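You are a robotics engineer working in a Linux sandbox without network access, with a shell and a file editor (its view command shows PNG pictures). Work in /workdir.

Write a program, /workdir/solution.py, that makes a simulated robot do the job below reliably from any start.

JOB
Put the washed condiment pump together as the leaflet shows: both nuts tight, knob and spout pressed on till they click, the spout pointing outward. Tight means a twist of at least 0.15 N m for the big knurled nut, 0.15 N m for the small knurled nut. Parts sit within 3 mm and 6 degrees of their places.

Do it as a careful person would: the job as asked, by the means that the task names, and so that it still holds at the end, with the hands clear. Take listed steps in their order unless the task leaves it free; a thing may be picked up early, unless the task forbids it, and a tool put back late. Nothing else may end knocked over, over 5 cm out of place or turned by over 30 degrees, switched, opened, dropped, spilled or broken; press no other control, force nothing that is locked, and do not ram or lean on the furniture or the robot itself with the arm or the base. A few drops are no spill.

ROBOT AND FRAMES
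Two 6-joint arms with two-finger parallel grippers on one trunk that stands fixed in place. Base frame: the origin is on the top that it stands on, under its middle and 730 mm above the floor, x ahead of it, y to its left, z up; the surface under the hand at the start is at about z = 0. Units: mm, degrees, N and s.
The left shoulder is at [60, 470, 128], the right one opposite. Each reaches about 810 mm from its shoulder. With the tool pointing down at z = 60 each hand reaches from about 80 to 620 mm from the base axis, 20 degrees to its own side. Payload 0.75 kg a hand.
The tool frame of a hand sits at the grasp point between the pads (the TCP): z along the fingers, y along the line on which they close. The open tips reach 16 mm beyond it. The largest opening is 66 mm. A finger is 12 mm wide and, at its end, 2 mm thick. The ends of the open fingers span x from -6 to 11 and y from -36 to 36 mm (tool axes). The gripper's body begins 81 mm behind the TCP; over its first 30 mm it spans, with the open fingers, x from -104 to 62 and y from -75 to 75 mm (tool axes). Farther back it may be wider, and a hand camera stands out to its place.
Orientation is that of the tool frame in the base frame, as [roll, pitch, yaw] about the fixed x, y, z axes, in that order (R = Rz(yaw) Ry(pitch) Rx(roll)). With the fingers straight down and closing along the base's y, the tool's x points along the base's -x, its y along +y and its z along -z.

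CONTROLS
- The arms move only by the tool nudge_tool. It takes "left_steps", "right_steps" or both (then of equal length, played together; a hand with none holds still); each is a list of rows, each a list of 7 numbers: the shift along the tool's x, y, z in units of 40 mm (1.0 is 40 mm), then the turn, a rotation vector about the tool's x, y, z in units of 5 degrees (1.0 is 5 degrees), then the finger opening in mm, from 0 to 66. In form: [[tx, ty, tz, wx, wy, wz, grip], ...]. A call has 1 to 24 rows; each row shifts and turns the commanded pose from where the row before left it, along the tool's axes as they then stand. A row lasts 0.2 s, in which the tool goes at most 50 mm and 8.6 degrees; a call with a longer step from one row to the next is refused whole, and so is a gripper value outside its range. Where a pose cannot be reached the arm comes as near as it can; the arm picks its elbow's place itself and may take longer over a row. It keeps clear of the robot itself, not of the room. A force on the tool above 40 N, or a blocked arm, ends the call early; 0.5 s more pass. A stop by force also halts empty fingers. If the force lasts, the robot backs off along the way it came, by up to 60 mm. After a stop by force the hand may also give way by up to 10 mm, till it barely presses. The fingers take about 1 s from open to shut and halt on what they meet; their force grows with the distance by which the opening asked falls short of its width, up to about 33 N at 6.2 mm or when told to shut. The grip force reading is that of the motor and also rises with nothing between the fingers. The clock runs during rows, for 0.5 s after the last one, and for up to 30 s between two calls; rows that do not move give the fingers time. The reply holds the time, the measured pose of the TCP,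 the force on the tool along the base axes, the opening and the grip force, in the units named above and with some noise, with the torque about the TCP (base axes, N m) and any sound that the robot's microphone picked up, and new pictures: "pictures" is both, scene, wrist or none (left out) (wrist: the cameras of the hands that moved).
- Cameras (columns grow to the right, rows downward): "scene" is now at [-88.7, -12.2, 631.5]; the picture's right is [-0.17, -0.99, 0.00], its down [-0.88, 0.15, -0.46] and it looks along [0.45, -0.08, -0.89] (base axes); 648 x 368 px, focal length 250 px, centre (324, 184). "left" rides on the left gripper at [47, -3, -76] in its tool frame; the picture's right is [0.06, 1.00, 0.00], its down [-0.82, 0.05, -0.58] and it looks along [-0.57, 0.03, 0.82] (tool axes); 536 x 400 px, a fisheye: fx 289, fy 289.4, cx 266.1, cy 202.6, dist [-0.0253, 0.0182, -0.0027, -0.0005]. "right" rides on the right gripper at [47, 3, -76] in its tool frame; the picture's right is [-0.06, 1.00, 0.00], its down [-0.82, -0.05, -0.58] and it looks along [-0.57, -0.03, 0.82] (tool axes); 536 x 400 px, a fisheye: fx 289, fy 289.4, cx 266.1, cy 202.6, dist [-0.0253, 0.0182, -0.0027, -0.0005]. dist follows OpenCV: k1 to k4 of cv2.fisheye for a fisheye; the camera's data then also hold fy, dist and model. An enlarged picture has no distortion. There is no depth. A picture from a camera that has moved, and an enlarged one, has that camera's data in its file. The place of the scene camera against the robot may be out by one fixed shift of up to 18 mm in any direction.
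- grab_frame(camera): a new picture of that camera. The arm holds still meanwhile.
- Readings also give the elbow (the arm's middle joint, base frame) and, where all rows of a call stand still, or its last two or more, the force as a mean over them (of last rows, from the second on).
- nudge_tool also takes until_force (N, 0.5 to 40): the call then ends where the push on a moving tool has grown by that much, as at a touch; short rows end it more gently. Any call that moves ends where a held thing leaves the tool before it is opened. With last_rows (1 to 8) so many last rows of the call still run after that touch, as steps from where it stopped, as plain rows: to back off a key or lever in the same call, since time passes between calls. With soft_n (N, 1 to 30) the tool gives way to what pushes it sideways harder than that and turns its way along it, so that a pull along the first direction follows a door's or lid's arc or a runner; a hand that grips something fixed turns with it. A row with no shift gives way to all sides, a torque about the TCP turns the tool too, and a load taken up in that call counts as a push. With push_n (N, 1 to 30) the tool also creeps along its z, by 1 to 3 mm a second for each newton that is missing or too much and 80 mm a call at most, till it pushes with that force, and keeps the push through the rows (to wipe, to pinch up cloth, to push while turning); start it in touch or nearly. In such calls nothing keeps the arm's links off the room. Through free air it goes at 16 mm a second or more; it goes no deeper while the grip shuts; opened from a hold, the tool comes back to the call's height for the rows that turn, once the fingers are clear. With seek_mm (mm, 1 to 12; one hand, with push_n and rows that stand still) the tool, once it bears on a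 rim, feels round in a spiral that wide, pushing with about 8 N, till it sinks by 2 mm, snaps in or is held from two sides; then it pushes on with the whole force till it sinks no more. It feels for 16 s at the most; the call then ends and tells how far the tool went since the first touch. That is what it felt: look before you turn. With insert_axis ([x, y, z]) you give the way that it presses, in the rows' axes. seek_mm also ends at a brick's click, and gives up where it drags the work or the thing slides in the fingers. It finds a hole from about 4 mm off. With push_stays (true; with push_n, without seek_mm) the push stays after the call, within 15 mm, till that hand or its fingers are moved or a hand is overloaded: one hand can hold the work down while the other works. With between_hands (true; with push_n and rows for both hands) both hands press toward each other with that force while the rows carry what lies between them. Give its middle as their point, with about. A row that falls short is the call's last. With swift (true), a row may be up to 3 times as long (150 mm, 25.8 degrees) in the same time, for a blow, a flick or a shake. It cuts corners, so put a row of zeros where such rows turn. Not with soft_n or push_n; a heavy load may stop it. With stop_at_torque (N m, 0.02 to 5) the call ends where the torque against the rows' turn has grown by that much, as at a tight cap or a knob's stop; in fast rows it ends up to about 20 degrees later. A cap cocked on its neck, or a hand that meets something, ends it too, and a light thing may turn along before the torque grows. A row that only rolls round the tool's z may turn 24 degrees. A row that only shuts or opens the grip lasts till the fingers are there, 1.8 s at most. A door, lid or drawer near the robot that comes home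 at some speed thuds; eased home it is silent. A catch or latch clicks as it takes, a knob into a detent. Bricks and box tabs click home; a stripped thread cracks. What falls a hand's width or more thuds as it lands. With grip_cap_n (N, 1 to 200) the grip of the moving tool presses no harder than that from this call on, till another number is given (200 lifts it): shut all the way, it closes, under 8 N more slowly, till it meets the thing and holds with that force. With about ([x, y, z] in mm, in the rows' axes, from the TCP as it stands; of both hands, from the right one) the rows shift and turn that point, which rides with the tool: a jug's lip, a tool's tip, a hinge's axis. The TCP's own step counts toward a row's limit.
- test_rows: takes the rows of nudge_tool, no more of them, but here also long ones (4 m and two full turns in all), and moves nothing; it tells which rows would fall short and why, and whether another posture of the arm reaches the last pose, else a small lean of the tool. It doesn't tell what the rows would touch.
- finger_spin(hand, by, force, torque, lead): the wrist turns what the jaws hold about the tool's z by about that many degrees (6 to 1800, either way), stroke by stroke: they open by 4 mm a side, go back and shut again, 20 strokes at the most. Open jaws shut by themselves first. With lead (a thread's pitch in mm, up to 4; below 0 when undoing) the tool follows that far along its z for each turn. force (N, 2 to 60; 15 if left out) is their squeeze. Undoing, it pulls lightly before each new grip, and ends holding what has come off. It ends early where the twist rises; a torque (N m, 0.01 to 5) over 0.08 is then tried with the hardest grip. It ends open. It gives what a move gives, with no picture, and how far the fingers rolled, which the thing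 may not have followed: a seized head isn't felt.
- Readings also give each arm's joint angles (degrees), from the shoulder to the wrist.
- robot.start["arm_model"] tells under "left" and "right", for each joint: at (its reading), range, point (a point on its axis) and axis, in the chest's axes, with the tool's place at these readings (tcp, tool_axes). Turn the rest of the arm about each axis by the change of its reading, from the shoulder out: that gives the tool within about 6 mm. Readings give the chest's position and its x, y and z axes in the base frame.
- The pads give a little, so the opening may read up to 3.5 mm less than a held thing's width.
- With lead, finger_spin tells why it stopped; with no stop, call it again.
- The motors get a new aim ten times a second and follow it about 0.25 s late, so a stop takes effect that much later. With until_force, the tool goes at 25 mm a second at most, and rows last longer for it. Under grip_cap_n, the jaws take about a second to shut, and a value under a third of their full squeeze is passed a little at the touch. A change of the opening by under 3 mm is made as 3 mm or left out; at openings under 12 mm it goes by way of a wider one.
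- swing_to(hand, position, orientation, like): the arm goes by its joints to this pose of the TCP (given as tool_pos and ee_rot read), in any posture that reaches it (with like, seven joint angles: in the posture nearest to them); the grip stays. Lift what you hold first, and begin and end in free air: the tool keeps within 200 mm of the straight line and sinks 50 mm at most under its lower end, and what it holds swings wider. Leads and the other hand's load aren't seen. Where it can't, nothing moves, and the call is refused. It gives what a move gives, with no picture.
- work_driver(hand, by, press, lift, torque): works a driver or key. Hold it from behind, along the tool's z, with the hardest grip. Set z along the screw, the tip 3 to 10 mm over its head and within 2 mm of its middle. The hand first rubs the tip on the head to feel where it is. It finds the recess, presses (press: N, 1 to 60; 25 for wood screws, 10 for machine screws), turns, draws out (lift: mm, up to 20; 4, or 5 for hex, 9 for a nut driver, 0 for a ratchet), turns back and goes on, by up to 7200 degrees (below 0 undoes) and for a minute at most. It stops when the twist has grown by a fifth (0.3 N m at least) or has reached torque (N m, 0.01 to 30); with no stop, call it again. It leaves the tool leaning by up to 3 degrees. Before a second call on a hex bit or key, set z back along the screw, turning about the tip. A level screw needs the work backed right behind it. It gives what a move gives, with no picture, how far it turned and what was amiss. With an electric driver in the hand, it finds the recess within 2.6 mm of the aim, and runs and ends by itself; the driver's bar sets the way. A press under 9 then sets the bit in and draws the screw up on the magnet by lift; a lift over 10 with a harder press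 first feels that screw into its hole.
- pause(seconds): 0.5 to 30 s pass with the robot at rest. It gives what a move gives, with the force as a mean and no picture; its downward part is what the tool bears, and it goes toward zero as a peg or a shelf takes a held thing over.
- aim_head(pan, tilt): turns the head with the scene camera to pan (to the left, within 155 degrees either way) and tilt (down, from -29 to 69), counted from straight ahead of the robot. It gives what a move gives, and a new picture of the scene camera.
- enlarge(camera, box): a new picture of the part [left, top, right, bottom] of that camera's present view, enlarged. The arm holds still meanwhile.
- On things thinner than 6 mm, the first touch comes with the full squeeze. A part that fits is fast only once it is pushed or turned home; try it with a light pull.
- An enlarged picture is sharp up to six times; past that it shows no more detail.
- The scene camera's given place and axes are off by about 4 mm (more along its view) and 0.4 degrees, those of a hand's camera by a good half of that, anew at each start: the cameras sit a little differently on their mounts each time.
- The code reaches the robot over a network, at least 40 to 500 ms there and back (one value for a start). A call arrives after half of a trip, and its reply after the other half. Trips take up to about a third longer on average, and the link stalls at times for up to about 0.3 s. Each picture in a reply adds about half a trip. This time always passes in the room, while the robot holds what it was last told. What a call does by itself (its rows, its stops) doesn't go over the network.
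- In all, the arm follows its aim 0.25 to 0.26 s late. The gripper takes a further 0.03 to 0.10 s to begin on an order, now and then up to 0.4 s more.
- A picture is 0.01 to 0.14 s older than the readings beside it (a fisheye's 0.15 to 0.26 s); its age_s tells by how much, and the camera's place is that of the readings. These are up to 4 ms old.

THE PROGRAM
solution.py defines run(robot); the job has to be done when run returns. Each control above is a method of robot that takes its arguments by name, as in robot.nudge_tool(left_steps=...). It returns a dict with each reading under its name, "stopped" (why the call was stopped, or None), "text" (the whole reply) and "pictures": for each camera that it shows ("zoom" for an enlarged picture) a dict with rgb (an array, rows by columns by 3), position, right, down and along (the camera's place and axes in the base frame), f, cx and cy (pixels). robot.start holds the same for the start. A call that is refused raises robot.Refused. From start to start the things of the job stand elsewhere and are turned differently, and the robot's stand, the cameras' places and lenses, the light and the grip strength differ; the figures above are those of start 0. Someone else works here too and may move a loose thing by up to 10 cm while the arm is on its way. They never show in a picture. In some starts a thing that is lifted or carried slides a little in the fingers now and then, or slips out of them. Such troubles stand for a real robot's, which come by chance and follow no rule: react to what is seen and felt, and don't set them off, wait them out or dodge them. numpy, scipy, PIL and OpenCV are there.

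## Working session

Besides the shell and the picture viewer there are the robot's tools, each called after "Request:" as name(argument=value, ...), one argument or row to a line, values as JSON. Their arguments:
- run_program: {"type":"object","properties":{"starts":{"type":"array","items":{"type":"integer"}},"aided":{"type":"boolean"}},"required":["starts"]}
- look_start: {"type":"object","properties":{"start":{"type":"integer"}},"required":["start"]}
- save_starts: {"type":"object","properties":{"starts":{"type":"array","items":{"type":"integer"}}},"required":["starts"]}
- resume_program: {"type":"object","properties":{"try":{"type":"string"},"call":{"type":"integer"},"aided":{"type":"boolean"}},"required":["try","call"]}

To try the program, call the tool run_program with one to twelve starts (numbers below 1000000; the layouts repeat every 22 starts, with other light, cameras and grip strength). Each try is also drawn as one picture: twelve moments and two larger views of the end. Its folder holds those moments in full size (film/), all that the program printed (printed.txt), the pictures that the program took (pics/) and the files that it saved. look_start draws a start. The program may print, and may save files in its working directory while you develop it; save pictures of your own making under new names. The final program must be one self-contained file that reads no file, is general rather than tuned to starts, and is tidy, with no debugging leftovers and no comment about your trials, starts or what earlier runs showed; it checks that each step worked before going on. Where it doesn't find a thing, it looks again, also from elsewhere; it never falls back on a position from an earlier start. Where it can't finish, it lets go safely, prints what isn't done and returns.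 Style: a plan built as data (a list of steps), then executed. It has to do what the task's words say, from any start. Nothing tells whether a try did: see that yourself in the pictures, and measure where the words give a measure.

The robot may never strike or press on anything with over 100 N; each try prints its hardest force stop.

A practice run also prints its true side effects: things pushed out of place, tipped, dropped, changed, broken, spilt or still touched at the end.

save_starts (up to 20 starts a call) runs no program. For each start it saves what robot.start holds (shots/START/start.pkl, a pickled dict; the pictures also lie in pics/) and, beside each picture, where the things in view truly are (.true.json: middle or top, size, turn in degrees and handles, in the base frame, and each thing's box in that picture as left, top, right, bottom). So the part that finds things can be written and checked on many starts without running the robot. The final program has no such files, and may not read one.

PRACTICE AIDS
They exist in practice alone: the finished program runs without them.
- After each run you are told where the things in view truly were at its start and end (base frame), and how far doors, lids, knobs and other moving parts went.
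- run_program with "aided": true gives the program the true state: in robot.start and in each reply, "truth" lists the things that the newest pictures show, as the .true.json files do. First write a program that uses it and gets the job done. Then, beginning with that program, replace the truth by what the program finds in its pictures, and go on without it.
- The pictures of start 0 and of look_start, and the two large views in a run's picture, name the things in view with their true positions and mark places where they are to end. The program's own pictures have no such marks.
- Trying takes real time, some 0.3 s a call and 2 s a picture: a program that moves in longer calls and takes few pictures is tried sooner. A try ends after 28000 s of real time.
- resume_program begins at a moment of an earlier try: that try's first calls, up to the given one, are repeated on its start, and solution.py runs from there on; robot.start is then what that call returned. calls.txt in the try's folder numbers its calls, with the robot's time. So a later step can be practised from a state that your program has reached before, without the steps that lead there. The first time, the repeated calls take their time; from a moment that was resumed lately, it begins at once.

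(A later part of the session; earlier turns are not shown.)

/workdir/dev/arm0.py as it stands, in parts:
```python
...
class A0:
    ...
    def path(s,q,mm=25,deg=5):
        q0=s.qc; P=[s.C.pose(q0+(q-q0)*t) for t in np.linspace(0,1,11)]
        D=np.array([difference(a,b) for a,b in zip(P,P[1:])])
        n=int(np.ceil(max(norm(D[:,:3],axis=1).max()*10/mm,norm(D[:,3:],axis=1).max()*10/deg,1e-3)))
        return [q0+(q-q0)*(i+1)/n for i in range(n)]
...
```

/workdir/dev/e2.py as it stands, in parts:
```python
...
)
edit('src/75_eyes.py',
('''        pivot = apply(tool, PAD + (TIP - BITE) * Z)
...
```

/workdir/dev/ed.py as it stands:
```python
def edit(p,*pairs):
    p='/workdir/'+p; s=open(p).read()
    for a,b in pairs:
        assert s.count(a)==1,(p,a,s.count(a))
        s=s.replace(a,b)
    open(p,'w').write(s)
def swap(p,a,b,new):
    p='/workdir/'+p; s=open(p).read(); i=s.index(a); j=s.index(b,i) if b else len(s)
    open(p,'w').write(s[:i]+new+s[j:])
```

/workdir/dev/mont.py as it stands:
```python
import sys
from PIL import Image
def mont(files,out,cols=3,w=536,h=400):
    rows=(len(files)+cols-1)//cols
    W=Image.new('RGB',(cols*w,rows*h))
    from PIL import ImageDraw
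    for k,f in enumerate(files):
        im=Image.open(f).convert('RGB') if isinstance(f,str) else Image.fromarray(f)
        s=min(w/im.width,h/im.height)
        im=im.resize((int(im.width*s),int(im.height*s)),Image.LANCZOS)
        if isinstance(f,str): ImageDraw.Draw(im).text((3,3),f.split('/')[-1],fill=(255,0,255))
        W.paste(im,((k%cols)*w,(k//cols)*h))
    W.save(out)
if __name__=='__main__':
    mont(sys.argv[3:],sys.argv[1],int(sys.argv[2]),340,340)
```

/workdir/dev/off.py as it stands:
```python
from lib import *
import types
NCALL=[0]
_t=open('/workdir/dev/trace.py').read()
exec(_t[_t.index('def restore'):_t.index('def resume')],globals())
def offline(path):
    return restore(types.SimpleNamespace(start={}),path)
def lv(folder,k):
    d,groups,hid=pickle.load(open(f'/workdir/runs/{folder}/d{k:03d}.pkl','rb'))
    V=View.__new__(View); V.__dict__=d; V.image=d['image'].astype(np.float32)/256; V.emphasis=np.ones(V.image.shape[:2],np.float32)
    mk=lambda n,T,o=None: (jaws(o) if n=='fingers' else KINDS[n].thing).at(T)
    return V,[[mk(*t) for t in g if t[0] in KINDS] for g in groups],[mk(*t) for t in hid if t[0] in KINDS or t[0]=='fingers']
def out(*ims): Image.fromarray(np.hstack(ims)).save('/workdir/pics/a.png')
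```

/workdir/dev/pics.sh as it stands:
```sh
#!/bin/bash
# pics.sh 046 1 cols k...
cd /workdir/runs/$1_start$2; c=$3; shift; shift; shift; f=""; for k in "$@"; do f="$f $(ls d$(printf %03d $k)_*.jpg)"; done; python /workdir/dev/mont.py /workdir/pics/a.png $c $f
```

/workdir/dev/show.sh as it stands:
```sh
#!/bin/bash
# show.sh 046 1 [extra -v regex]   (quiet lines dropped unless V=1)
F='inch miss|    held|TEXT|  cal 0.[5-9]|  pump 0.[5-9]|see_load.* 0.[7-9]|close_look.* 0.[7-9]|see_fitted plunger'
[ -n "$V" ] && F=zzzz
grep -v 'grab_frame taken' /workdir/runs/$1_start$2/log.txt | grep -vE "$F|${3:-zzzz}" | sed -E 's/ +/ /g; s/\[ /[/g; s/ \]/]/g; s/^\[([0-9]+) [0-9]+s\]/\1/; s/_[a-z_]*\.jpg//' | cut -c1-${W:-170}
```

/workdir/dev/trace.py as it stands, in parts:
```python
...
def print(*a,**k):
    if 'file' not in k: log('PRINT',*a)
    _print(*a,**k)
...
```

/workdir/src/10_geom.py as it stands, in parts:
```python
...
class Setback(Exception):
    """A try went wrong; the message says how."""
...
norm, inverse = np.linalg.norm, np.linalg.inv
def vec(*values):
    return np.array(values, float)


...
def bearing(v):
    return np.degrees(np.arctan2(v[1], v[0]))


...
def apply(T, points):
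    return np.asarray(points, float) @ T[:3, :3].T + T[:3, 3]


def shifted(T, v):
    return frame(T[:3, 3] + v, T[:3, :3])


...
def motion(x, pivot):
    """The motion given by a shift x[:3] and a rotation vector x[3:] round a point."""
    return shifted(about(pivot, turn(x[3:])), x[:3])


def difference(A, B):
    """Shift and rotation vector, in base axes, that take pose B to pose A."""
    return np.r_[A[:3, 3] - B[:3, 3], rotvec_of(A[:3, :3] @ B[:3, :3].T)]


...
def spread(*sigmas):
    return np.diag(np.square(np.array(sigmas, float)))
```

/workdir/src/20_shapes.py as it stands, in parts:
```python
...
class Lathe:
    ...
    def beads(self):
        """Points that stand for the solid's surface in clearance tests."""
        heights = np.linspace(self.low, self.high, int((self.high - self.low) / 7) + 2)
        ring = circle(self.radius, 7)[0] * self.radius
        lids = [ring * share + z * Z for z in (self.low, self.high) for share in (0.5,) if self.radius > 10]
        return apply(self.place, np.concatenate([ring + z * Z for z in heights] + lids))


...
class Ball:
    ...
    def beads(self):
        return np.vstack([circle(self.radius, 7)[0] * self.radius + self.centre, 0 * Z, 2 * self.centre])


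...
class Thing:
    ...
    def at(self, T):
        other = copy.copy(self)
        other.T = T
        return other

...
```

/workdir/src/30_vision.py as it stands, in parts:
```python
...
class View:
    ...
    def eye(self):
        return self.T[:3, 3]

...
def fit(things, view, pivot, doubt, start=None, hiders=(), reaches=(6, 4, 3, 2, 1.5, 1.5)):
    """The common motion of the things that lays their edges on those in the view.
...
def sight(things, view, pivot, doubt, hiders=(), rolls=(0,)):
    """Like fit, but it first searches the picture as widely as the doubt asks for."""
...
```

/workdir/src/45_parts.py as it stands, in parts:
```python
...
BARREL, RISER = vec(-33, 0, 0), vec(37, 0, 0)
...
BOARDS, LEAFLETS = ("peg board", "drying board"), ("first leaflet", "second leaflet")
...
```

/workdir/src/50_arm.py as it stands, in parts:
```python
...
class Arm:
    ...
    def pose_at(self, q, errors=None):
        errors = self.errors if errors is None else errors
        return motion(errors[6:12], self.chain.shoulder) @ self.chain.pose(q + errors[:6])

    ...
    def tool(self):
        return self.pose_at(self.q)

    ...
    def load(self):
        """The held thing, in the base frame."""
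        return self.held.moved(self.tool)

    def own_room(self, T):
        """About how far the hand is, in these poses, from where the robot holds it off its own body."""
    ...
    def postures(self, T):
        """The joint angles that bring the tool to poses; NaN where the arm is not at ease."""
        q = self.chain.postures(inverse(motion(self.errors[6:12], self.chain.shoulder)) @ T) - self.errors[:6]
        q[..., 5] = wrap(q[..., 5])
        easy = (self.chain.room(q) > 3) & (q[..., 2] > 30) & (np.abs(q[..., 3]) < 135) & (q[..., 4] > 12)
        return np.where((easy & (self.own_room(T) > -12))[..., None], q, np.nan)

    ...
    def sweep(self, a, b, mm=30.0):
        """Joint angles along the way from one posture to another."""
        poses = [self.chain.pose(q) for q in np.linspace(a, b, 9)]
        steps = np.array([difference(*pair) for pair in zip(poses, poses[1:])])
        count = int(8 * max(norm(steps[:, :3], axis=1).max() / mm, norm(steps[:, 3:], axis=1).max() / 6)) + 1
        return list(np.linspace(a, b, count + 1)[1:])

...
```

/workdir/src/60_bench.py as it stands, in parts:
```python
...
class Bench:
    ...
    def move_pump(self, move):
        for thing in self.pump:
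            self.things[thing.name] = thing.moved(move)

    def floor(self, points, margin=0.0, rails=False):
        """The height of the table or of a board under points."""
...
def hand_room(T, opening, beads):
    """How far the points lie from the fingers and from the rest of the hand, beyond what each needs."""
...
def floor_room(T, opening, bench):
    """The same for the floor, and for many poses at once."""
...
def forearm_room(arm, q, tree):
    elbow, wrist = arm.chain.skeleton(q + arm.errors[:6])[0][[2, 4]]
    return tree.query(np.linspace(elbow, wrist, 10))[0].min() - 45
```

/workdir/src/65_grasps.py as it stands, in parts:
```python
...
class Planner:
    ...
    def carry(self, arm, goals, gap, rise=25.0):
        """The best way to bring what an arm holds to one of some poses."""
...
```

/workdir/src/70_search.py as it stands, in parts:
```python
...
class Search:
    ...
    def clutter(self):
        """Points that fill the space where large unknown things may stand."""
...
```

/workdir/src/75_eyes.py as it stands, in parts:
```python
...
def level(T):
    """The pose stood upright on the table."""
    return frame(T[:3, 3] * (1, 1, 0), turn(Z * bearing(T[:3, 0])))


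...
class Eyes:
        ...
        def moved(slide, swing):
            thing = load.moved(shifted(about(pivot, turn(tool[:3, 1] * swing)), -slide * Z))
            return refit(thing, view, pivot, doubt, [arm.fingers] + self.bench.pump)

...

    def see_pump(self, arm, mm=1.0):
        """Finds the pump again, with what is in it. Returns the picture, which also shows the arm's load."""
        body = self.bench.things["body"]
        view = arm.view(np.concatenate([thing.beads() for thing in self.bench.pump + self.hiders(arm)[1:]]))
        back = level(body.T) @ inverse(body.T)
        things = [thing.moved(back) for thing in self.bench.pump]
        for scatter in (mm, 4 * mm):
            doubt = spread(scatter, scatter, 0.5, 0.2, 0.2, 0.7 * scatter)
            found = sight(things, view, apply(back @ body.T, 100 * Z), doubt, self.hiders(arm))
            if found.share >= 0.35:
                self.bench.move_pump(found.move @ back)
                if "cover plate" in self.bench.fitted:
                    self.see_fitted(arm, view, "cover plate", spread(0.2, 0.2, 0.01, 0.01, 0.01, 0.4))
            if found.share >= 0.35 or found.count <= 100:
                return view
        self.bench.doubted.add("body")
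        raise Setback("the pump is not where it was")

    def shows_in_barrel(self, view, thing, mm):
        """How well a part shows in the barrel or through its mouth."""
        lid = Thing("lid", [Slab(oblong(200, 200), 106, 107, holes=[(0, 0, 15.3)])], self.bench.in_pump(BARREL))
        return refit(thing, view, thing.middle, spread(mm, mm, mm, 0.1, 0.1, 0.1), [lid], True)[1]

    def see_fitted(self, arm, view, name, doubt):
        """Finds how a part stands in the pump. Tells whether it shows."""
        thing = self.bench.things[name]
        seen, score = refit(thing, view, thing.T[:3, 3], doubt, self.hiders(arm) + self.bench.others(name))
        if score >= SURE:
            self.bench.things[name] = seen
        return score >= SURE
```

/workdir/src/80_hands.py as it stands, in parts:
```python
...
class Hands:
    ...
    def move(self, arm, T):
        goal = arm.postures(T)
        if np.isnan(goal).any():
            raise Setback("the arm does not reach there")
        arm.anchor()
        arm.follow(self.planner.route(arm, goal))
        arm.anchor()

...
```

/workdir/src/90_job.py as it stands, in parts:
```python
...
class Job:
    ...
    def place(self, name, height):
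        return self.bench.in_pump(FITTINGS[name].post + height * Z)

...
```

View /workdir/pics/a.png

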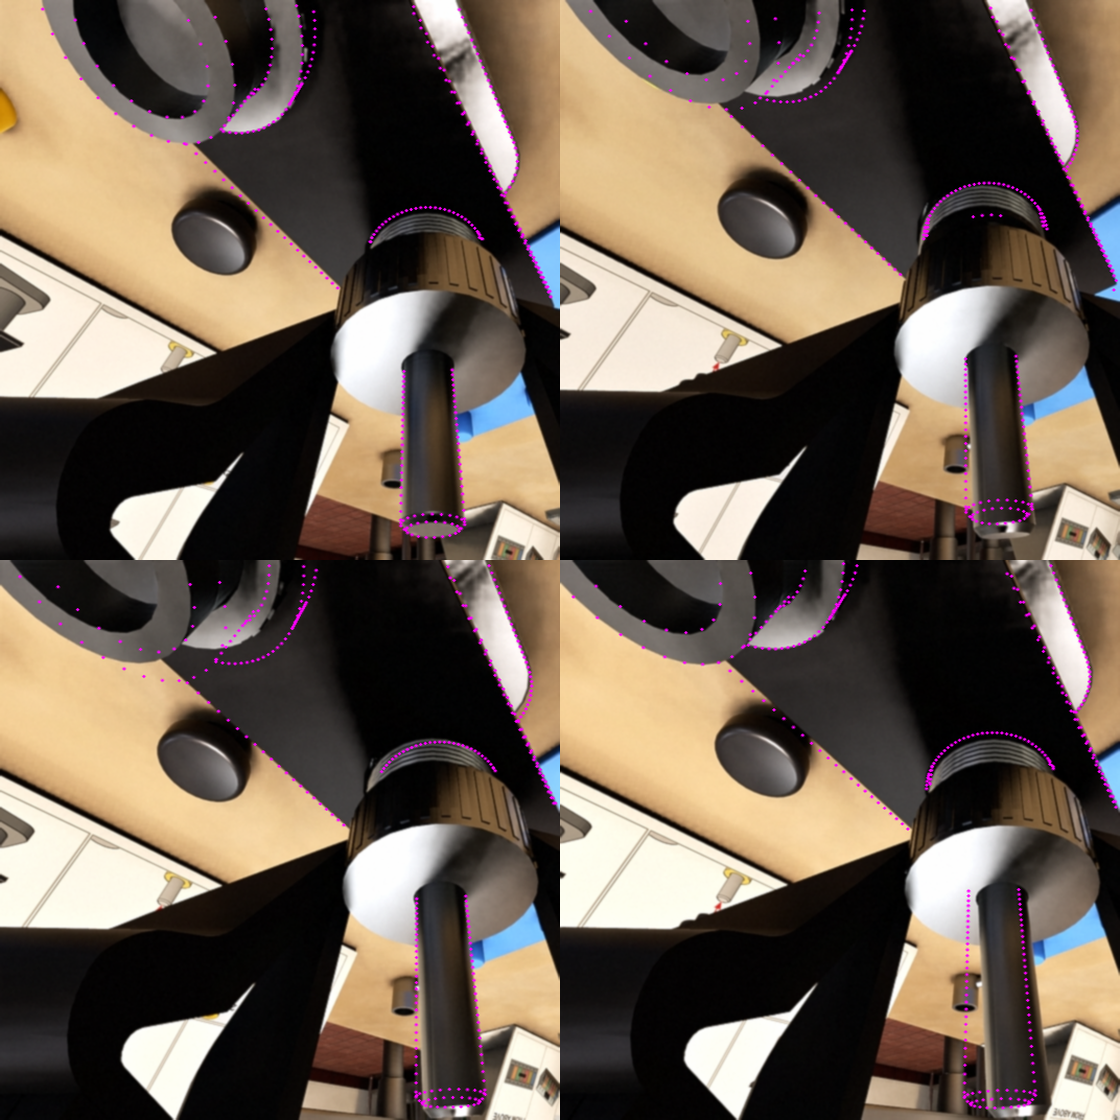

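```bash
cd /workdir; cat > /tmp/e3.py <<'EOF'
import sys; sys.path.insert(0,'/workdir/dev')
from ed import *
swap('src/75_eyes.py','    def see_pump(','    def shows_in_barrel','''    def see_pump(self, arm, mm=1.0):
        """Finds the pump again, by all in it but the plunger, which may lean. Returns the picture,
        which also shows the arm's load."""
        bench, hiders = self.bench, self.hiders(arm)
        body = bench.things["body"]
        view = arm.view(np.concatenate([thing.beads() for thing in bench.pump + hiders[1:]]))
        back = level(body.T) @ inverse(body.T)
        things = [thing.moved(back) for thing in bench.pump if thing.name != "plunger"]
        hiders += [thing for thing in bench.pump if thing.name == "plunger"]

        def within(mm):
            return sight(things, view, apply(back @ body.T, 100 * Z), spread(mm, mm, 0.5, 0.2, 0.2, 0.7 * mm), hiders)

        found = within(mm)
        if found.share < 0.6:
            wider = within(3 * mm)
            found = wider if wider.share > found.share + 0.08 else found
        if found.share >= 0.35:
            bench.move_pump(found.move @ back)
        elif found.count > 100:
            bench.doubted.add("body")
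            raise Setback("the pump is not where it was")
        if found.share >= 0.5 and "cover plate" in bench.fitted:
            self.see_plate(arm, view)
        return view

    def see_plate(self, arm, view):
        """Finds where the cover plate lies, within the play of its holes."""
        plate = self.bench.things["cover plate"]
        self.see_fitted(arm, view, plate.name, spread(0.2, 0.2, 0.01, 0.01, 0.01, 0.4))
        holes, posts = (apply(self.bench.things[name].T, [BARREL, RISER]) for name in (plate.name, "body"))
        if norm((holes - posts)[:, :2], axis=1).max() > 1.1:
            self.bench.things[plate.name] = plate

''')
EOF
python /tmp/e3.py; cd dev; cat > t42.py <<'EOF'
from off import *
V,g,hid=lv('048_start1',144); P=inverse(g[0][0].T)@g[0][4].T
for k in (144,146,149,151,154,156,160,162):
    V,g,hid=lv('048_start1',k); things=g[0]; body=things[0]; piv=apply(body.T,100*Z)
    D=lambda s: spread(s,s,.5,.2,.2,.7*s)
    back=level(body.T)@inverse(body.T); things=[t.moved(back) for t in things]
    things=[t.at(things[0].T@P) if t.name=='cover plate' else t for t in things]
    rod=[t for t in things if t.name=='plunger']; things=[t for t in things if t.name!='plunger']
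    fs=sorted((fit(things,V,piv,D(4),np.r_[dx,dy,0,0,0,0],hid+rod) for dx in range(-6,3,2) for dy in range(-12,3,2)),key=lambda F:-F.share)
    best=fs[0]; true=[t.moved(best.move) for t in things]; p=apply(best.move,piv); rod=[t.moved(best.move) for t in rod]
    rng=np.random.default_rng(0); o=[]
    for n in range(8):
        e=motion(rng.normal(size=6)*(1,1,.5,.2,.2,.5),p)
        F=sight([t.moved(e) for t in true],V,p,D(1),hid+rod); o.append('%.2f/%.1f'%(F.share,norm(apply(F.move@e,p)-p)))
    print(k,'%.2f'%best.share,best.count,p.round(1),' '.join(o))
EOF
python t42.py
```

```text
144 0.63 266 [ 250.8 -156.8   99.6] 0.64/0.2 0.64/0.6 0.63/0.5 0.62/0.5 0.64/0.6 0.64/0.4 0.64/0.2 0.64/0.4
146 0.65 237 [ 250.7 -156.6   99.4] 0.65/0.2 0.65/0.5 0.65/0.4 0.62/0.4 0.66/0.5 0.65/0.3 0.62/0.1 0.64/0.3
149 0.67 310 [ 251.2 -156.7   99.1] 0.67/0.1 0.67/0.6 0.68/0.5 0.64/0.5 0.68/0.5 0.68/0.2 0.67/0.0 0.69/0.3
151 0.61 242 [ 251.4 -157.1   99.8] 0.62/0.2 0.63/0.5 0.63/0.4 0.63/0.4 0.63/0.4 0.63/0.3 0.61/0.2 0.62/0.3
154 0.61 283 [ 251.7 -156.8   98.7] 0.64/0.2 0.62/0.5 0.63/0.5 0.63/0.4 0.63/0.5 0.64/0.3 0.63/0.2 0.65/0.3
156 0.63 246 [ 251.7 -155.4   99.9] 0.64/0.2 0.64/0.4 0.63/0.4 0.63/0.4 0.64/0.4 0.65/0.3 0.60/0.2 0.66/0.3
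160 0.70 322 [ 252.  -155.5   98.8] 0.71/0.0 0.69/0.5 0.69/0.5 0.66/0.5 0.69/0.5 0.71/0.2 0.69/0.1 0.72/0.3
162 0.61 246 [ 252.1 -153.7   99.8] 0.62/0.2 0.65/0.5 0.65/0.4 0.63/0.4 0.66/0.5 0.65/0.3 0.58/0.2 0.63/0.3
```

```bash
cd /workdir; V=1 dev/show.sh 048 4 'see_load|inch|held|TEXT|  cal' | sed -n '/STEP 9/,$p' | head -70; dev/pics.sh 048 4 3 255 256 257
```

```text
383 STEP 9 put the outlet ball into the riser robot 672 s cpu 149 MB 431
383 PLAN outlet ball direct right cost 2.3 open 30 tilt 0.0 [43. 36. 77. 3. 65. 116.] [75. 6. 98. 2. 74. -93.] [429. -121. 7.] [164. -98. 129.]
383 SETBACK in move there is no clear way for the arm
383 PRINT put the outlet ball into the riser: there is no clear way for the arm
384 grip 27.0 26.7 0.0
384 WITHDRAWN left None
385 grip 57.0 57.0 0.1
386 WITHDRAWN right None
386 PLAN outlet ball direct right cost 3.5 open 30 tilt 0.0 [43. 36. 77. 3. 65. -93.] [75. 6. 98. 2. 74. -93.] [429. -121. 7.] [164. -98. 129.]
389 go right [44. 34. 71. 3. 74. -93.] miss [-5.31 9.19 -4.48 -0.3 0.85 0.78] lag [-0.46 -0.29 0.1 -0.2 -0.27 1.14]
391 close_look outlet ball 0.84 [-0.56 -0.74 -0.04 -0. -0. -0.01] d248
392 glide miss [-1.34 8.55 -2.61 -0.14 0.18 0.4] F [5.3 5.2 -1.1]
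394 close_look outlet ball 0.81 [0.55 0.61 0.01 0. -0. 0.] d249
395 glide miss [1.22 4.76 2.52 0.4 -0.22 0.19] F [1.3 0. 0.6]
399 grip 0 12.2 30.1
400 glide miss [0.68 1.79 -1.77 -0.11 0.13 0.17] F [0.9 1. -1.8]
402 go right [77. 4. 97. 1. 76. -91.] miss [2.89 -5.95 0.47 0.58 -0.66 0.06] lag [-0.8 -1.21 1.23 -0.17 -0.63 1.08]
404 pump 0.61 560 [-0.46 -0.45 -0.33 -0.17 -0.01 -0.37] d251
404 OFFSET [-8.68 -2.86 21.41] lean 1.0
405 glide miss [0.2 -3.11 1.36 0.53 -0.61 0.27] F [0.8 5.2 1.5]
406 pump 0.59 613 [-0.09 0.38 -0.17 -0.03 -0. 0.01] d253
406 OFFSET [0.42 -2.99 10.94] lean 0.7
407 glide miss [1.75 -2.54 0.85 0.29 -0.11 0.12] F [1.6 4.3 1.2]
410 glide miss [-0.24 -2.73 -0.42 -0.04 0.07 -0.16] F [-1.8 -5.6 -2.1]
411 grip 22 22.3 0.1
413 go right [84. 3. 97. -6. 77. -96.] miss [-0.76 -2.65 1.09 0.24 0.07 -0.13] lag [-0.66 -0.06 -0.03 0.08 -0.11 1.28]
414 pump 0.67 493 [0.04 0.02 -0.11 0.17 0.12 0.01] d255
415 go right [83. 10. 89. -5. 82. -67.] miss [-1.21 -0.83 -2.17 -0.29 -0.11 0.2] lag [-0.75 -0.08 -0.18 0.14 -0.05 1.25]
416 pump 0.59 407 [0.12 -0.54 -0.13 0.05 0.03 -0.] d256
417 go right [84. 4. 97. -6. 76. -95.] miss [1.13 -0.72 -0.27 0.28 -0.12 -0.32] lag [-0.7 0.02 -0.33 0.19 0.1 1.14]
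418 pump 0.69 489 [0.44 0.03 -0.11 0.1 0.05 -0.01] d257
418 PRINT put the outlet ball into the riser: the outlet ball has not come to rest in its place
419 grip 27.0 26.7 0.0
419 WITHDRAWN left None
420 grip 66.0 65.5 0.1
421 WITHDRAWN right None
422 go right [75. -2. 98. -7. 80. -105.] miss [1.32 1.2 -0.56 0.16 0.29 0.11] lag [-0.56 0.05 -0.43 0.11 0.23 1.29]
423 FIND ['outlet ball'] 0.5 0s -> d258
424 go right [77. 5. 90. -7. 82. -103.] miss [-0.52 -0.48 -1.65 -0.55 0.1 0.03] lag [-0.59 -0.06 -0.41 0.11 0.1 1.29]
425 FIND ['outlet ball'] 0.5 0s -> d259
427 go right [-4. -15. 95. 4. 99. -5.] miss [8.48 2.82 -0.71 1.19 0.38 0.16] lag [-0.52 -0.46 -0.01 -0.29 0.05 1.34]
437 FIND ['outlet ball'] 0.5 0s -> d260
438 go right [35. -1. 99. 3. 76. 4.] miss [2.7 7.06 -0.61 0.15 0.4 0.24] lag [-0.71 -0.86 0.39 -0.42 -0.09 1.27]
439 FIND ['outlet ball'] 0.5 0s -> d261
440 go right [56. -15. 109. 3. 82. -5.] miss [2.22 -1.95 2.88 0.36 -0.34 0.01] lag [-0.5 -0.68 0.44 -0.39 -0.13 1.48]
441 FIND ['outlet ball'] 0.5 0s -> d262
442 go right [48. 9. 93. 8. 57. -16.] miss [-1.46 2.44 -2.29 -0.2 0.68 0.12] lag [-0.58 -0.92 0.63 -0.54 -0.32 1.47]
443 FIND ['outlet ball'] 0.5 0s -> d263
444 go right [64. 3. 92. 10. 67. -29.] miss [1.17 -1.55 2.33 0.25 -0.26 0.04] lag [-0.5 -0.75 0.57 -0.51 -0.31 1.56]
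445 FIND ['outlet ball'] 0.5 0s -> d264
446 go right [6. -1. 95. 4. 82. -25.] miss [4.83 6.25 -3.43 0.28 0.25 -0.17] lag [-0.8 -1.15 0.89 -0.62 -0.21 1.2]
447 FIND ['outlet ball'] 0.5 0s -> d265
448 go right [13. -40. 127. 4. 88. -18.] miss [4.93 -2.04 -1.57 0.31 -0.59 -0.04] lag [-0.4 -1.31 0.84 -0.71 0.19 1.6]
449 FIND ['outlet ball'] 0.5 0s -> d266
451 go right [61. 33. 55. 2. 58. -0.] miss [-10. 1.87 0.77 -0.52 0.49 0.54] lag [-0.76 -1.2 0.8 -0.69 -0.16 1.44]
452 FIND ['outlet ball'] 0.5 0s -> d267
453 go right [70. 24. 71. 9. 65. -23.] miss [-1.49 -3.36 -2.76 -0.71 -0.03 -0.] lag [-0.82 -1.08 0.47 -0.56 -0.2 1.36]
454 FIND ['outlet ball'] 0.5 0s -> d268
455 go right [71. -5. 98. 3. 82. -20.] miss [3.7 -3.53 3.24 0.72 -0.64 -0.07] lag [-0.6 -0.68 0.24 -0.41 -0.04 1.54]
456 FIND ['outlet ball'] 0.35 0s -> d269
457 go right [74. 2. 90. 3. 84. -17.] miss [-0.99 -3.02 0.73 -0.21 -0.32 -0.1] lag [-0.69 -0.47 0.03 -0.26 -0.09 1.41]
458 FIND ['outlet ball'] 0.35 0s -> d270
459 go right [-4. -16. 95. 4. 98. -5.] miss [7.26 1.96 -1.82 0.75 0.07 0.06] lag [-0.66 -0.87 0.37 -0.57 0.06 1.4]
469 FIND ['outlet ball'] 0.35 0s -> d271
470 go right [35. -2. 100. 2. 76. 4.] miss [2.51 1.14 -0.88 -0.18 0.25 0.08] lag [-0.63 -1.16 0.65 -0.57 -0.05 1.47]
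471 FIND ['outlet ball'] 0.35 0s -> d273
472 go right [56. -15. 109. 3. 81. -5.] miss [2.3 -4.82 0.62 0.31 -0.36 0.11] lag [-0.29 -0.82 0.38 -0.53 0.07 1.85]
473 FIND ['outlet ball'] 0.35 0s -> d274
474 go right [48. 8. 94. 8. 57. -15.] miss [-3.2 1.29 0.35 -0.05 0.73 0.06] lag [-0.38 -0.85 0.48 -0.72 -0.21 1.8]
475 FIND ['outlet ball'] 0.35 0s -> d275
```

View /workdir/pics/a.png

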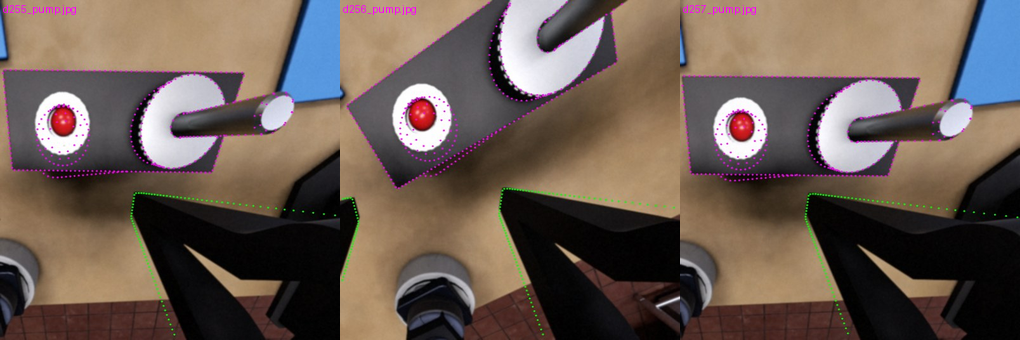

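```bash
cd /workdir; V=1 dev/show.sh 048 4 'see_load|inch|held|TEXT|  cal|grip|glide' | sed -n '/STEP 8/,/STEP 9/p' | head -70; cd dev; cat > t43.py <<'EOF'
from off import *
for s in (1,2,3,4,5,12):
  for k in range(5,18):
    try: J=offline('048_start%d/state_%d.pkl'%(s,k))
    except FileNotFoundError: continue
    B=J.bench.things
    print(s,k,difference(inverse(B['body'].T)@B['cover plate'].T,np.eye(4))[[0,1,5]], end='; ')
  print()
J=offline('048_start4/state_9.pkl'); a=J.arm; print(a.q,a.tool[:3,3],a.grip)
EOF
python t43.py
```

```text
345 STEP 8 tighten the big nut robot 604 s cpu 147 MB 431
346 go right [70. -5. 111. 3. 72. 9.] miss [-0.53 -0.33 -0.95 -0.19 0.05 -0.05] lag [0.2 -0.12 -0.3 -0.16 0.19 0.91]
348 pump 0.70 564 [-0.38 0.93 -0.05 0.25 -0.32 0.08] d241
351 roll -149 False j6 -139.7 [-0.07 -0.02 0.06] [0. 2.9 -0.2]
352 pump 0.70 726 [-1.63 -2.13 0.06 0.06 0.24 1.23] d242
354 MISFIT big nut [-0. -0. 6. -0. 0. -0.] body [170.89 -130.85] 93.3
355 roll 280 False j6 139.6 [0.36 -0.13 0.04] [-0.2 -2.1 -2.5]
358 roll -280 False j6 -139.4 [0. 0. -0.03] [0.8 -0.7 -1.8]
359 pump 0.37 748 [-3.9 -2.47 -0.13 -0.12 0.03 -0.28] d243
361 MISFIT big nut [-0. 0. 4.45 -0. 0. -0.] body [166.95 -133.53] 93.0
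362 roll 280 False j6 140.2 [0.25 -0.31 0.] [-0.2 0.7 -1.5]
365 roll -280 False j6 -139.9 [0.18 -0.09 0.02] [-2.3 -4.3 -1.4]
366 pump 0.44 721 [-1.47 -0.82 0.02 -0.07 -0. -0.24] d244
368 MISFIT big nut [0. -0. 2.89 0. 0. 0.] body [165.48 -134.48] 92.8
369 roll 280 False j6 139.8 [-0.03 0.33 0.01] [1.1 0.2 0.8]
372 roll -280 False j6 -139.7 [0.1 0. -0.04] [-0.2 -1.2 -0.6]
373 pump 0.49 691 [-0.44 -0.61 -0.01 -0.03 -0.03 -0.45] d245
374 MISFIT big nut [-0. 0. 1.34 -0. -0. -0.] body [165.1 -135.14] 92.3
376 STOPPED nudge_tool stopped in row 22 (right hand): the torque grew by the amount asked; the commanded pose is now the measured one
376 roll 280 True j6 119.1 [0.39 -0.43 -0.28] [-1.7 -1. -0.1]
377 bear 20 [-0.16 0.03 -0.24 -0.1 -0.23 0.4] [2.1 -0.8 18.9]
378 roll 2 False j6 119.0 [0.02 -0.15 0.17] [1.5 -0.8 20.5]
379 roll 2 False j6 119.7 [-0.05 -0.01 0.41] [1.7 -0.2 19.]
383 pump 0.38 644 [0.19 0.44 0.24 0.08 -0.1 -0.61] d246
383 see_fitted big nut 0.69 [-0.06 0.03 0.09 -0.12 0.33 -0.] d247
383 MISFIT big nut [0.03 0.06 0.09 0.34 0.11 -0.] body [165.47 -134.55] 91.7
383 STEP 9 put the outlet ball into the riser robot 672 s cpu 149 MB 431
1 5 [-0.  0. -0.]; 1 6 [ 0.73 -0.64 -0.35]; 1 7 [ 0.74 -0.18 -0.37]; 
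2 5 [ 0.  0. -0.]; 2 6 [-0.15  0.27  0.06]; 2 7 [-0.07  0.22  0.15]; 2 8 [-0.29  0.2   0.02]; 2 9 [-0.36  0.06 -0.1 ]; 2 10 [-0.37  0.08 -0.18]; 2 11 [-0.39  0.21 -0.7 ]; 2 12 [-0.52 -0.07 -0.17]; 2 13 [-0.47 -0.01 -0.16]; 
3 5 [0. 0. 0.]; 3 6 [-0.41 -0.15 -0.35]; 3 7 [-0.39 -0.04 -0.4 ]; 3 8 [-0.6   0.29 -0.25]; 3 9 [-0.38  0.43 -0.42]; 3 10 [-0.52  0.21 -0.39]; 
4 5 [-0. -0. -0.]; 4 6 [ 0.27 -0.85  0.07]; 4 7 [ 0.55 -0.26 -0.15]; 4 8 [-0.57 -0.17 -0.09]; 4 9 [ 0.19 -3.92 -5.62]; 
5 5 [-0.  0. -0.]; 5 6 [-0.   -0.55 -0.03]; 5 7 [ 0.13 -0.47 -0.32]; 5 8 [-0.22 -0.5  -0.33]; 5 9 [-0.07 -0.76 -0.41]; 5 10 [-0.04 -0.6  -0.41]; 5 11 [-0.24 -0.3   0.18]; 
12 5 [-0.  0.  0.]; 12 6 [ 0.68 -0.31  0.03]; 12 7 [ 1.07 -0.47 -0.11]; 12 8 [ 0.8  -0.67  0.05]; 12 9 [ 0.79 -0.62  0.08]; 12 10 [ 0.95 -0.6   0.05]; 12 11 [ 0.72 -1.08  0.19]; 12 12 [ 0.67 -1.08  0.23]; 12 13 [ 0.49 -0.8   0.  ]; 12 14 [ 0.49 -0.96  0.24]; 12 15 [ 0.71 -0.73  0.2 ]; 12 16 [ 0.85 -0.68  0.08]; 
[ 71.79  -5.   111.91   2.6   72.31 118.25] [ 161.14 -165.72  147.2 ] 57.0
```

```bash
cd /workdir; dev/show.sh 048 12 'see_load|grip|glide' | sed -n '/STEP 16/,$p' | head -60; cat src/40_chain.py
```

```text
489 STEP 16 put the knob on the rod robot 946 s cpu 215 MB 437
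489 PLAN knob direct right cost 5.0 open 53 tilt -30.0 [1. 21. 107. 25. 25. 166.] [41. -11. 114. -7. 47. 10.] [565. -428. 16.] [366. -223. 165.]
492 go right [-1. 13. 111. 23. 31. 168.] miss [-4.26 2.06 -8.32 0.68 1.36 0.27] lag [0.24 -0.18 -0.65 -1.2 0.2 0.57]
494 PLAN knob direct right cost 2.6 open 53 tilt -10.0 [3. 23. 103. 6. 30. 160.] [38. 1. 96. 1. 73. -11.] [567. -431. 15.] [366. -223. 165.]
495 go right [3. 14. 105. 6. 36. 160.] miss [-0.77 1.87 -2.93 0.4 0.35 0.26] lag [0.23 -0.3 -0.69 -1.52 0.21 0.85]
497 PLAN knob direct right cost 1.6 open 53 tilt -10.0 [1. 29. 88. 12. 53. -130.] [38. 1. 96. 1. 73. -11.] [567. -431. 14.] [366. -223. 165.]
500 go right [-0. 24. 87. 11. 60. -129.] miss [-2.07 0.17 -2.98 0.06 0.53 -0.14] lag [0.23 -0.35 -0.83 -1.53 0.2 0.79]
502 PLAN knob direct right cost 1.1 open 53 tilt -10.0 [1. 40. 69. 8. 76. -124.] [38. 1. 96. 1. 73. -11.] [565. -431. 13.] [366. -223. 165.]
503 go right [0. 38. 62. 7. 85. -123.] miss [-1.68 -2.81 -1.77 -0.35 0.23 -0.38] lag [0.3 -0.27 -1.1 -1.4 0.3 0.7]
508 close_look knob 0.66 [-0.35 0.19 -0.07 0.07 0.33 0.] d486
513 SETBACK in move there is no clear way for the arm
513 PRINT put the knob on the rod: there is no clear way for the arm
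515 WITHDRAWN right knob
516 WITHDRAWN left None
516 SETBACK in move there is no clear way for the arm
516 PRINT put the knob on the rod: there is no clear way for the arm
517 WITHDRAWN right knob
517 SETBACK in move there is no clear way for the arm
517 PRINT put the knob on the rod: there is no clear way for the arm
518 WITHDRAWN right knob
519 WITHDRAWN left None
519 SETBACK in move there is no clear way for the arm
519 PRINT put the knob on the rod: there is no clear way for the arm
520 WITHDRAWN right knob
520 SETBACK in move there is no clear way for the arm
520 PRINT put the knob on the rod: there is no clear way for the arm
521 WITHDRAWN right knob
521 SETBACK in move there is no clear way for the arm
522 WITHDRAWN right knob
522 SETBACK in move there is no clear way for the arm
523 go right [-3. -16. 94. -1. 101. -3.] miss [-2.32 -4.79 5.49 0.03 -0.6 -0.45] lag [0.59 -0.22 -1.1 -1.21 0.3 0.52]
523 PRINT Gave up: 5 tries have failed. Not done: put the knob on the rod; press the knob on; take the hands away
# ---------------------------------------------------------------------------
# Kinematics of an arm: waist, shoulder, elbow, forearm roll, wrist, wrist roll.
# ---------------------------------------------------------------------------

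JOINTS = [0, 1, 3, 4, 5, 6]
JOINT_AXES = np.array([Z, Y, Y, Z, Y, Z])
DOWN = np.diag([-1.0, 1.0, -1.0])


def hinge(axis, degrees):
    c, s = np.cos(np.radians(degrees)), np.sin(np.radians(degrees))
    return np.array([[c, -s, 0], [s, c, 0], [0, 0, 1]] if axis[2] else [[c, 0, s], [0, 1, 0], [-s, 0, c]])


class Chain:
    def __init__(self, model, chest):
        at, axes, points = (np.array(model[key], float)[JOINTS] for key in ("at", "axis", "point"))
        shoulder, elbow, wrist = points[[1, 2, 4]]
        self.signs = np.ones(6)
        R = np.eye(3)
        for j, axis in enumerate(JOINT_AXES):
            self.signs[j] = np.sign(axes[j] @ R @ axis)
            R = R @ hinge(axis, self.signs[j] * at[j])
            if j == 1:
                upper = R.T @ (elbow - shoulder) * (1, 0, 1)
        self.shoulder = shoulder + chest[2] * Z
        self.links = np.array([0 * Z, upper, 0 * Z, norm(wrist - elbow) * Z, 0 * Z, norm(model["tcp"] - wrist) * Z])
        self.low, self.high = np.sort(np.array(model["range"])[JOINTS] * self.signs[:, None]).T

    def skeleton(self, q):
        """The joints' places and axes, and the tool's pose."""
        p, R, places, axes = self.shoulder, np.eye(3), [], []
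        for axis, angle, link in zip(JOINT_AXES, q, self.links):
            R = R @ hinge(axis, angle)
            places.append(p)
            axes.append(R @ axis)
            p = p + R @ link
        return np.array(places), np.array(axes), frame(p, R)

    def pose(self, q):
        return self.skeleton(q)[2]

    def jacobian(self, q):
        places, axes, T = self.skeleton(q)
        return np.vstack([np.radians(np.cross(axes, T[:3, 3] - places)).T, axes.T])

    def postures(self, T):
        """The joint angles that reach poses with the elbow up and the wrist bent down; NaN where none do."""
        R = T[..., :3, :3]
        w = T[..., :3, 3] - R @ self.links[5] - self.shoulder
        a, b, c = norm(self.links[1]), self.links[3, 2], norm(w, axis=-1)
        c = np.where((c > abs(a - b) + 20) & (c < a + b - 2), c, np.nan)
        waist = np.arctan2(w[..., 1], w[..., 0])
        lean = np.arccos(w[..., 2] / c)
        shoulder = lean - np.arccos((a * a + c * c - b * b) / (2 * a * c)) - np.radians(angle_between(self.links[1], Z))
        fore = lean + np.arccos((b * b + c * c - a * a) / (2 * b * c))
        along = np.stack([np.sin(fore) * np.cos(waist), np.sin(fore) * np.sin(waist), np.cos(fore)], axis=-1)
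        side = np.stack([-np.sin(waist), np.cos(waist), 0 * waist], axis=-1)
        R = np.stack([np.cross(side, along), side, along], axis=-2) @ R
        roll, spin = np.arctan2(R[..., 1, 2], R[..., 0, 2]), np.arctan2(R[..., 2, 1], -R[..., 2, 0])
        bend = np.arccos(np.clip(R[..., 2, 2], -1, 1))
        return np.degrees(np.stack([waist, shoulder, fore - shoulder, roll, bend, spin], axis=-1))

    def room(self, q):
        """Degrees left to the nearest joint limit."""
        return np.minimum(q - self.low, self.high - q).min(-1)
```

```bash
cd /workdir/dev; cat > t44.py <<'EOF'
from off import *
J=offline('048_start12/state_r516.pkl'); a=J.arm; B=J.bench; print(a.q,a.tool[:3,3],a.width,a.load.middle)
beads=B.beads(); tree=cKDTree(beads)
def room(q):
    T=a.pose_at(q); load=a.held.moved(T).beads()
    return np.array([hand_room(T,round(a.width),beads),floor_room(T,66,B),forearm_room(a,q,tree),a.own_room(T)+5,tree.query(load)[0].min()-4,(load[:,2]-B.floor(load)).min()])
print(room(a.q))
ch=J.planner.carry(a,[J.place('knob',165)],4,28); T=shifted(ch.goal@ch.grasp,28*Z); goal=a.postures(T); print(goal,room(goal))
for rise,fold in ((0,0),(10,0),(24,0),(10,12)):
    off=vec(0,-rise-fold,fold,0,0,0); c=[a.q,a.q+off,goal+off,goal]
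    fine=[q for x,y in zip(c,c[1:]) for q in a.sweep(x,y,12.)]; R=np.array([room(q) for q in fine]); print(rise,fold,R.min(0),R.argmin(0),len(R))
for n in LEAFLETS: print(B.things[n].T[:3,3],B.things[n].middle,bearing(B.things[n].T[:3,0]))
print(B.clutter[norm(B.clutter-a.load.middle,axis=1)<150])
EOF
python t44.py; ls ../runs/048_start12/film; cd ..; dev/pics.sh 048 12 3 482 484 486
```

```text
[   1.48   38.77   65.59    7.35   80.3  -122.19] [ 567.68 -430.84   53.45] 36.2 [ 567.53 -430.66   36.44]
[ 17.64  34.04  64.74 336.48  35.48  23.27]
[ 38.22   0.16  91.53   0.54  78.42 -10.89] [ 28.68 203.28 201.17 289.37  14.89 192.49]
0 0 [-15.19  34.04  59.26 289.37  -1.98  23.27] [ 4  0  3 32  5  0] 34
10 0 [  5.1   44.56  69.86 289.37  14.89  34.21] [ 4  0  0 45 45  0] 46
24 0 [  4.87  45.26  70.22 289.37  14.89  34.94] [ 4  0  0 63 63  0] 64
10 12 [  6.19  45.06  71.41 245.76  14.89  34.57] [ 2  0  0 40 50  0] 51
[516.41 540.56   0.02] [589.   540.63 131.29] -179.9373751412041
[ 516.48 -165.71    0.01] [ 588.97 -163.13  131.31] -177.96826074410703
[]
00_0s.png
01_56s.png
02_102s.png
03_128s.png
04_187s.png
05_235s.png
06_329s.png
07_419s.png
08_590s.png
09_743s.png
10_967s.png
11_1044s.png
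```

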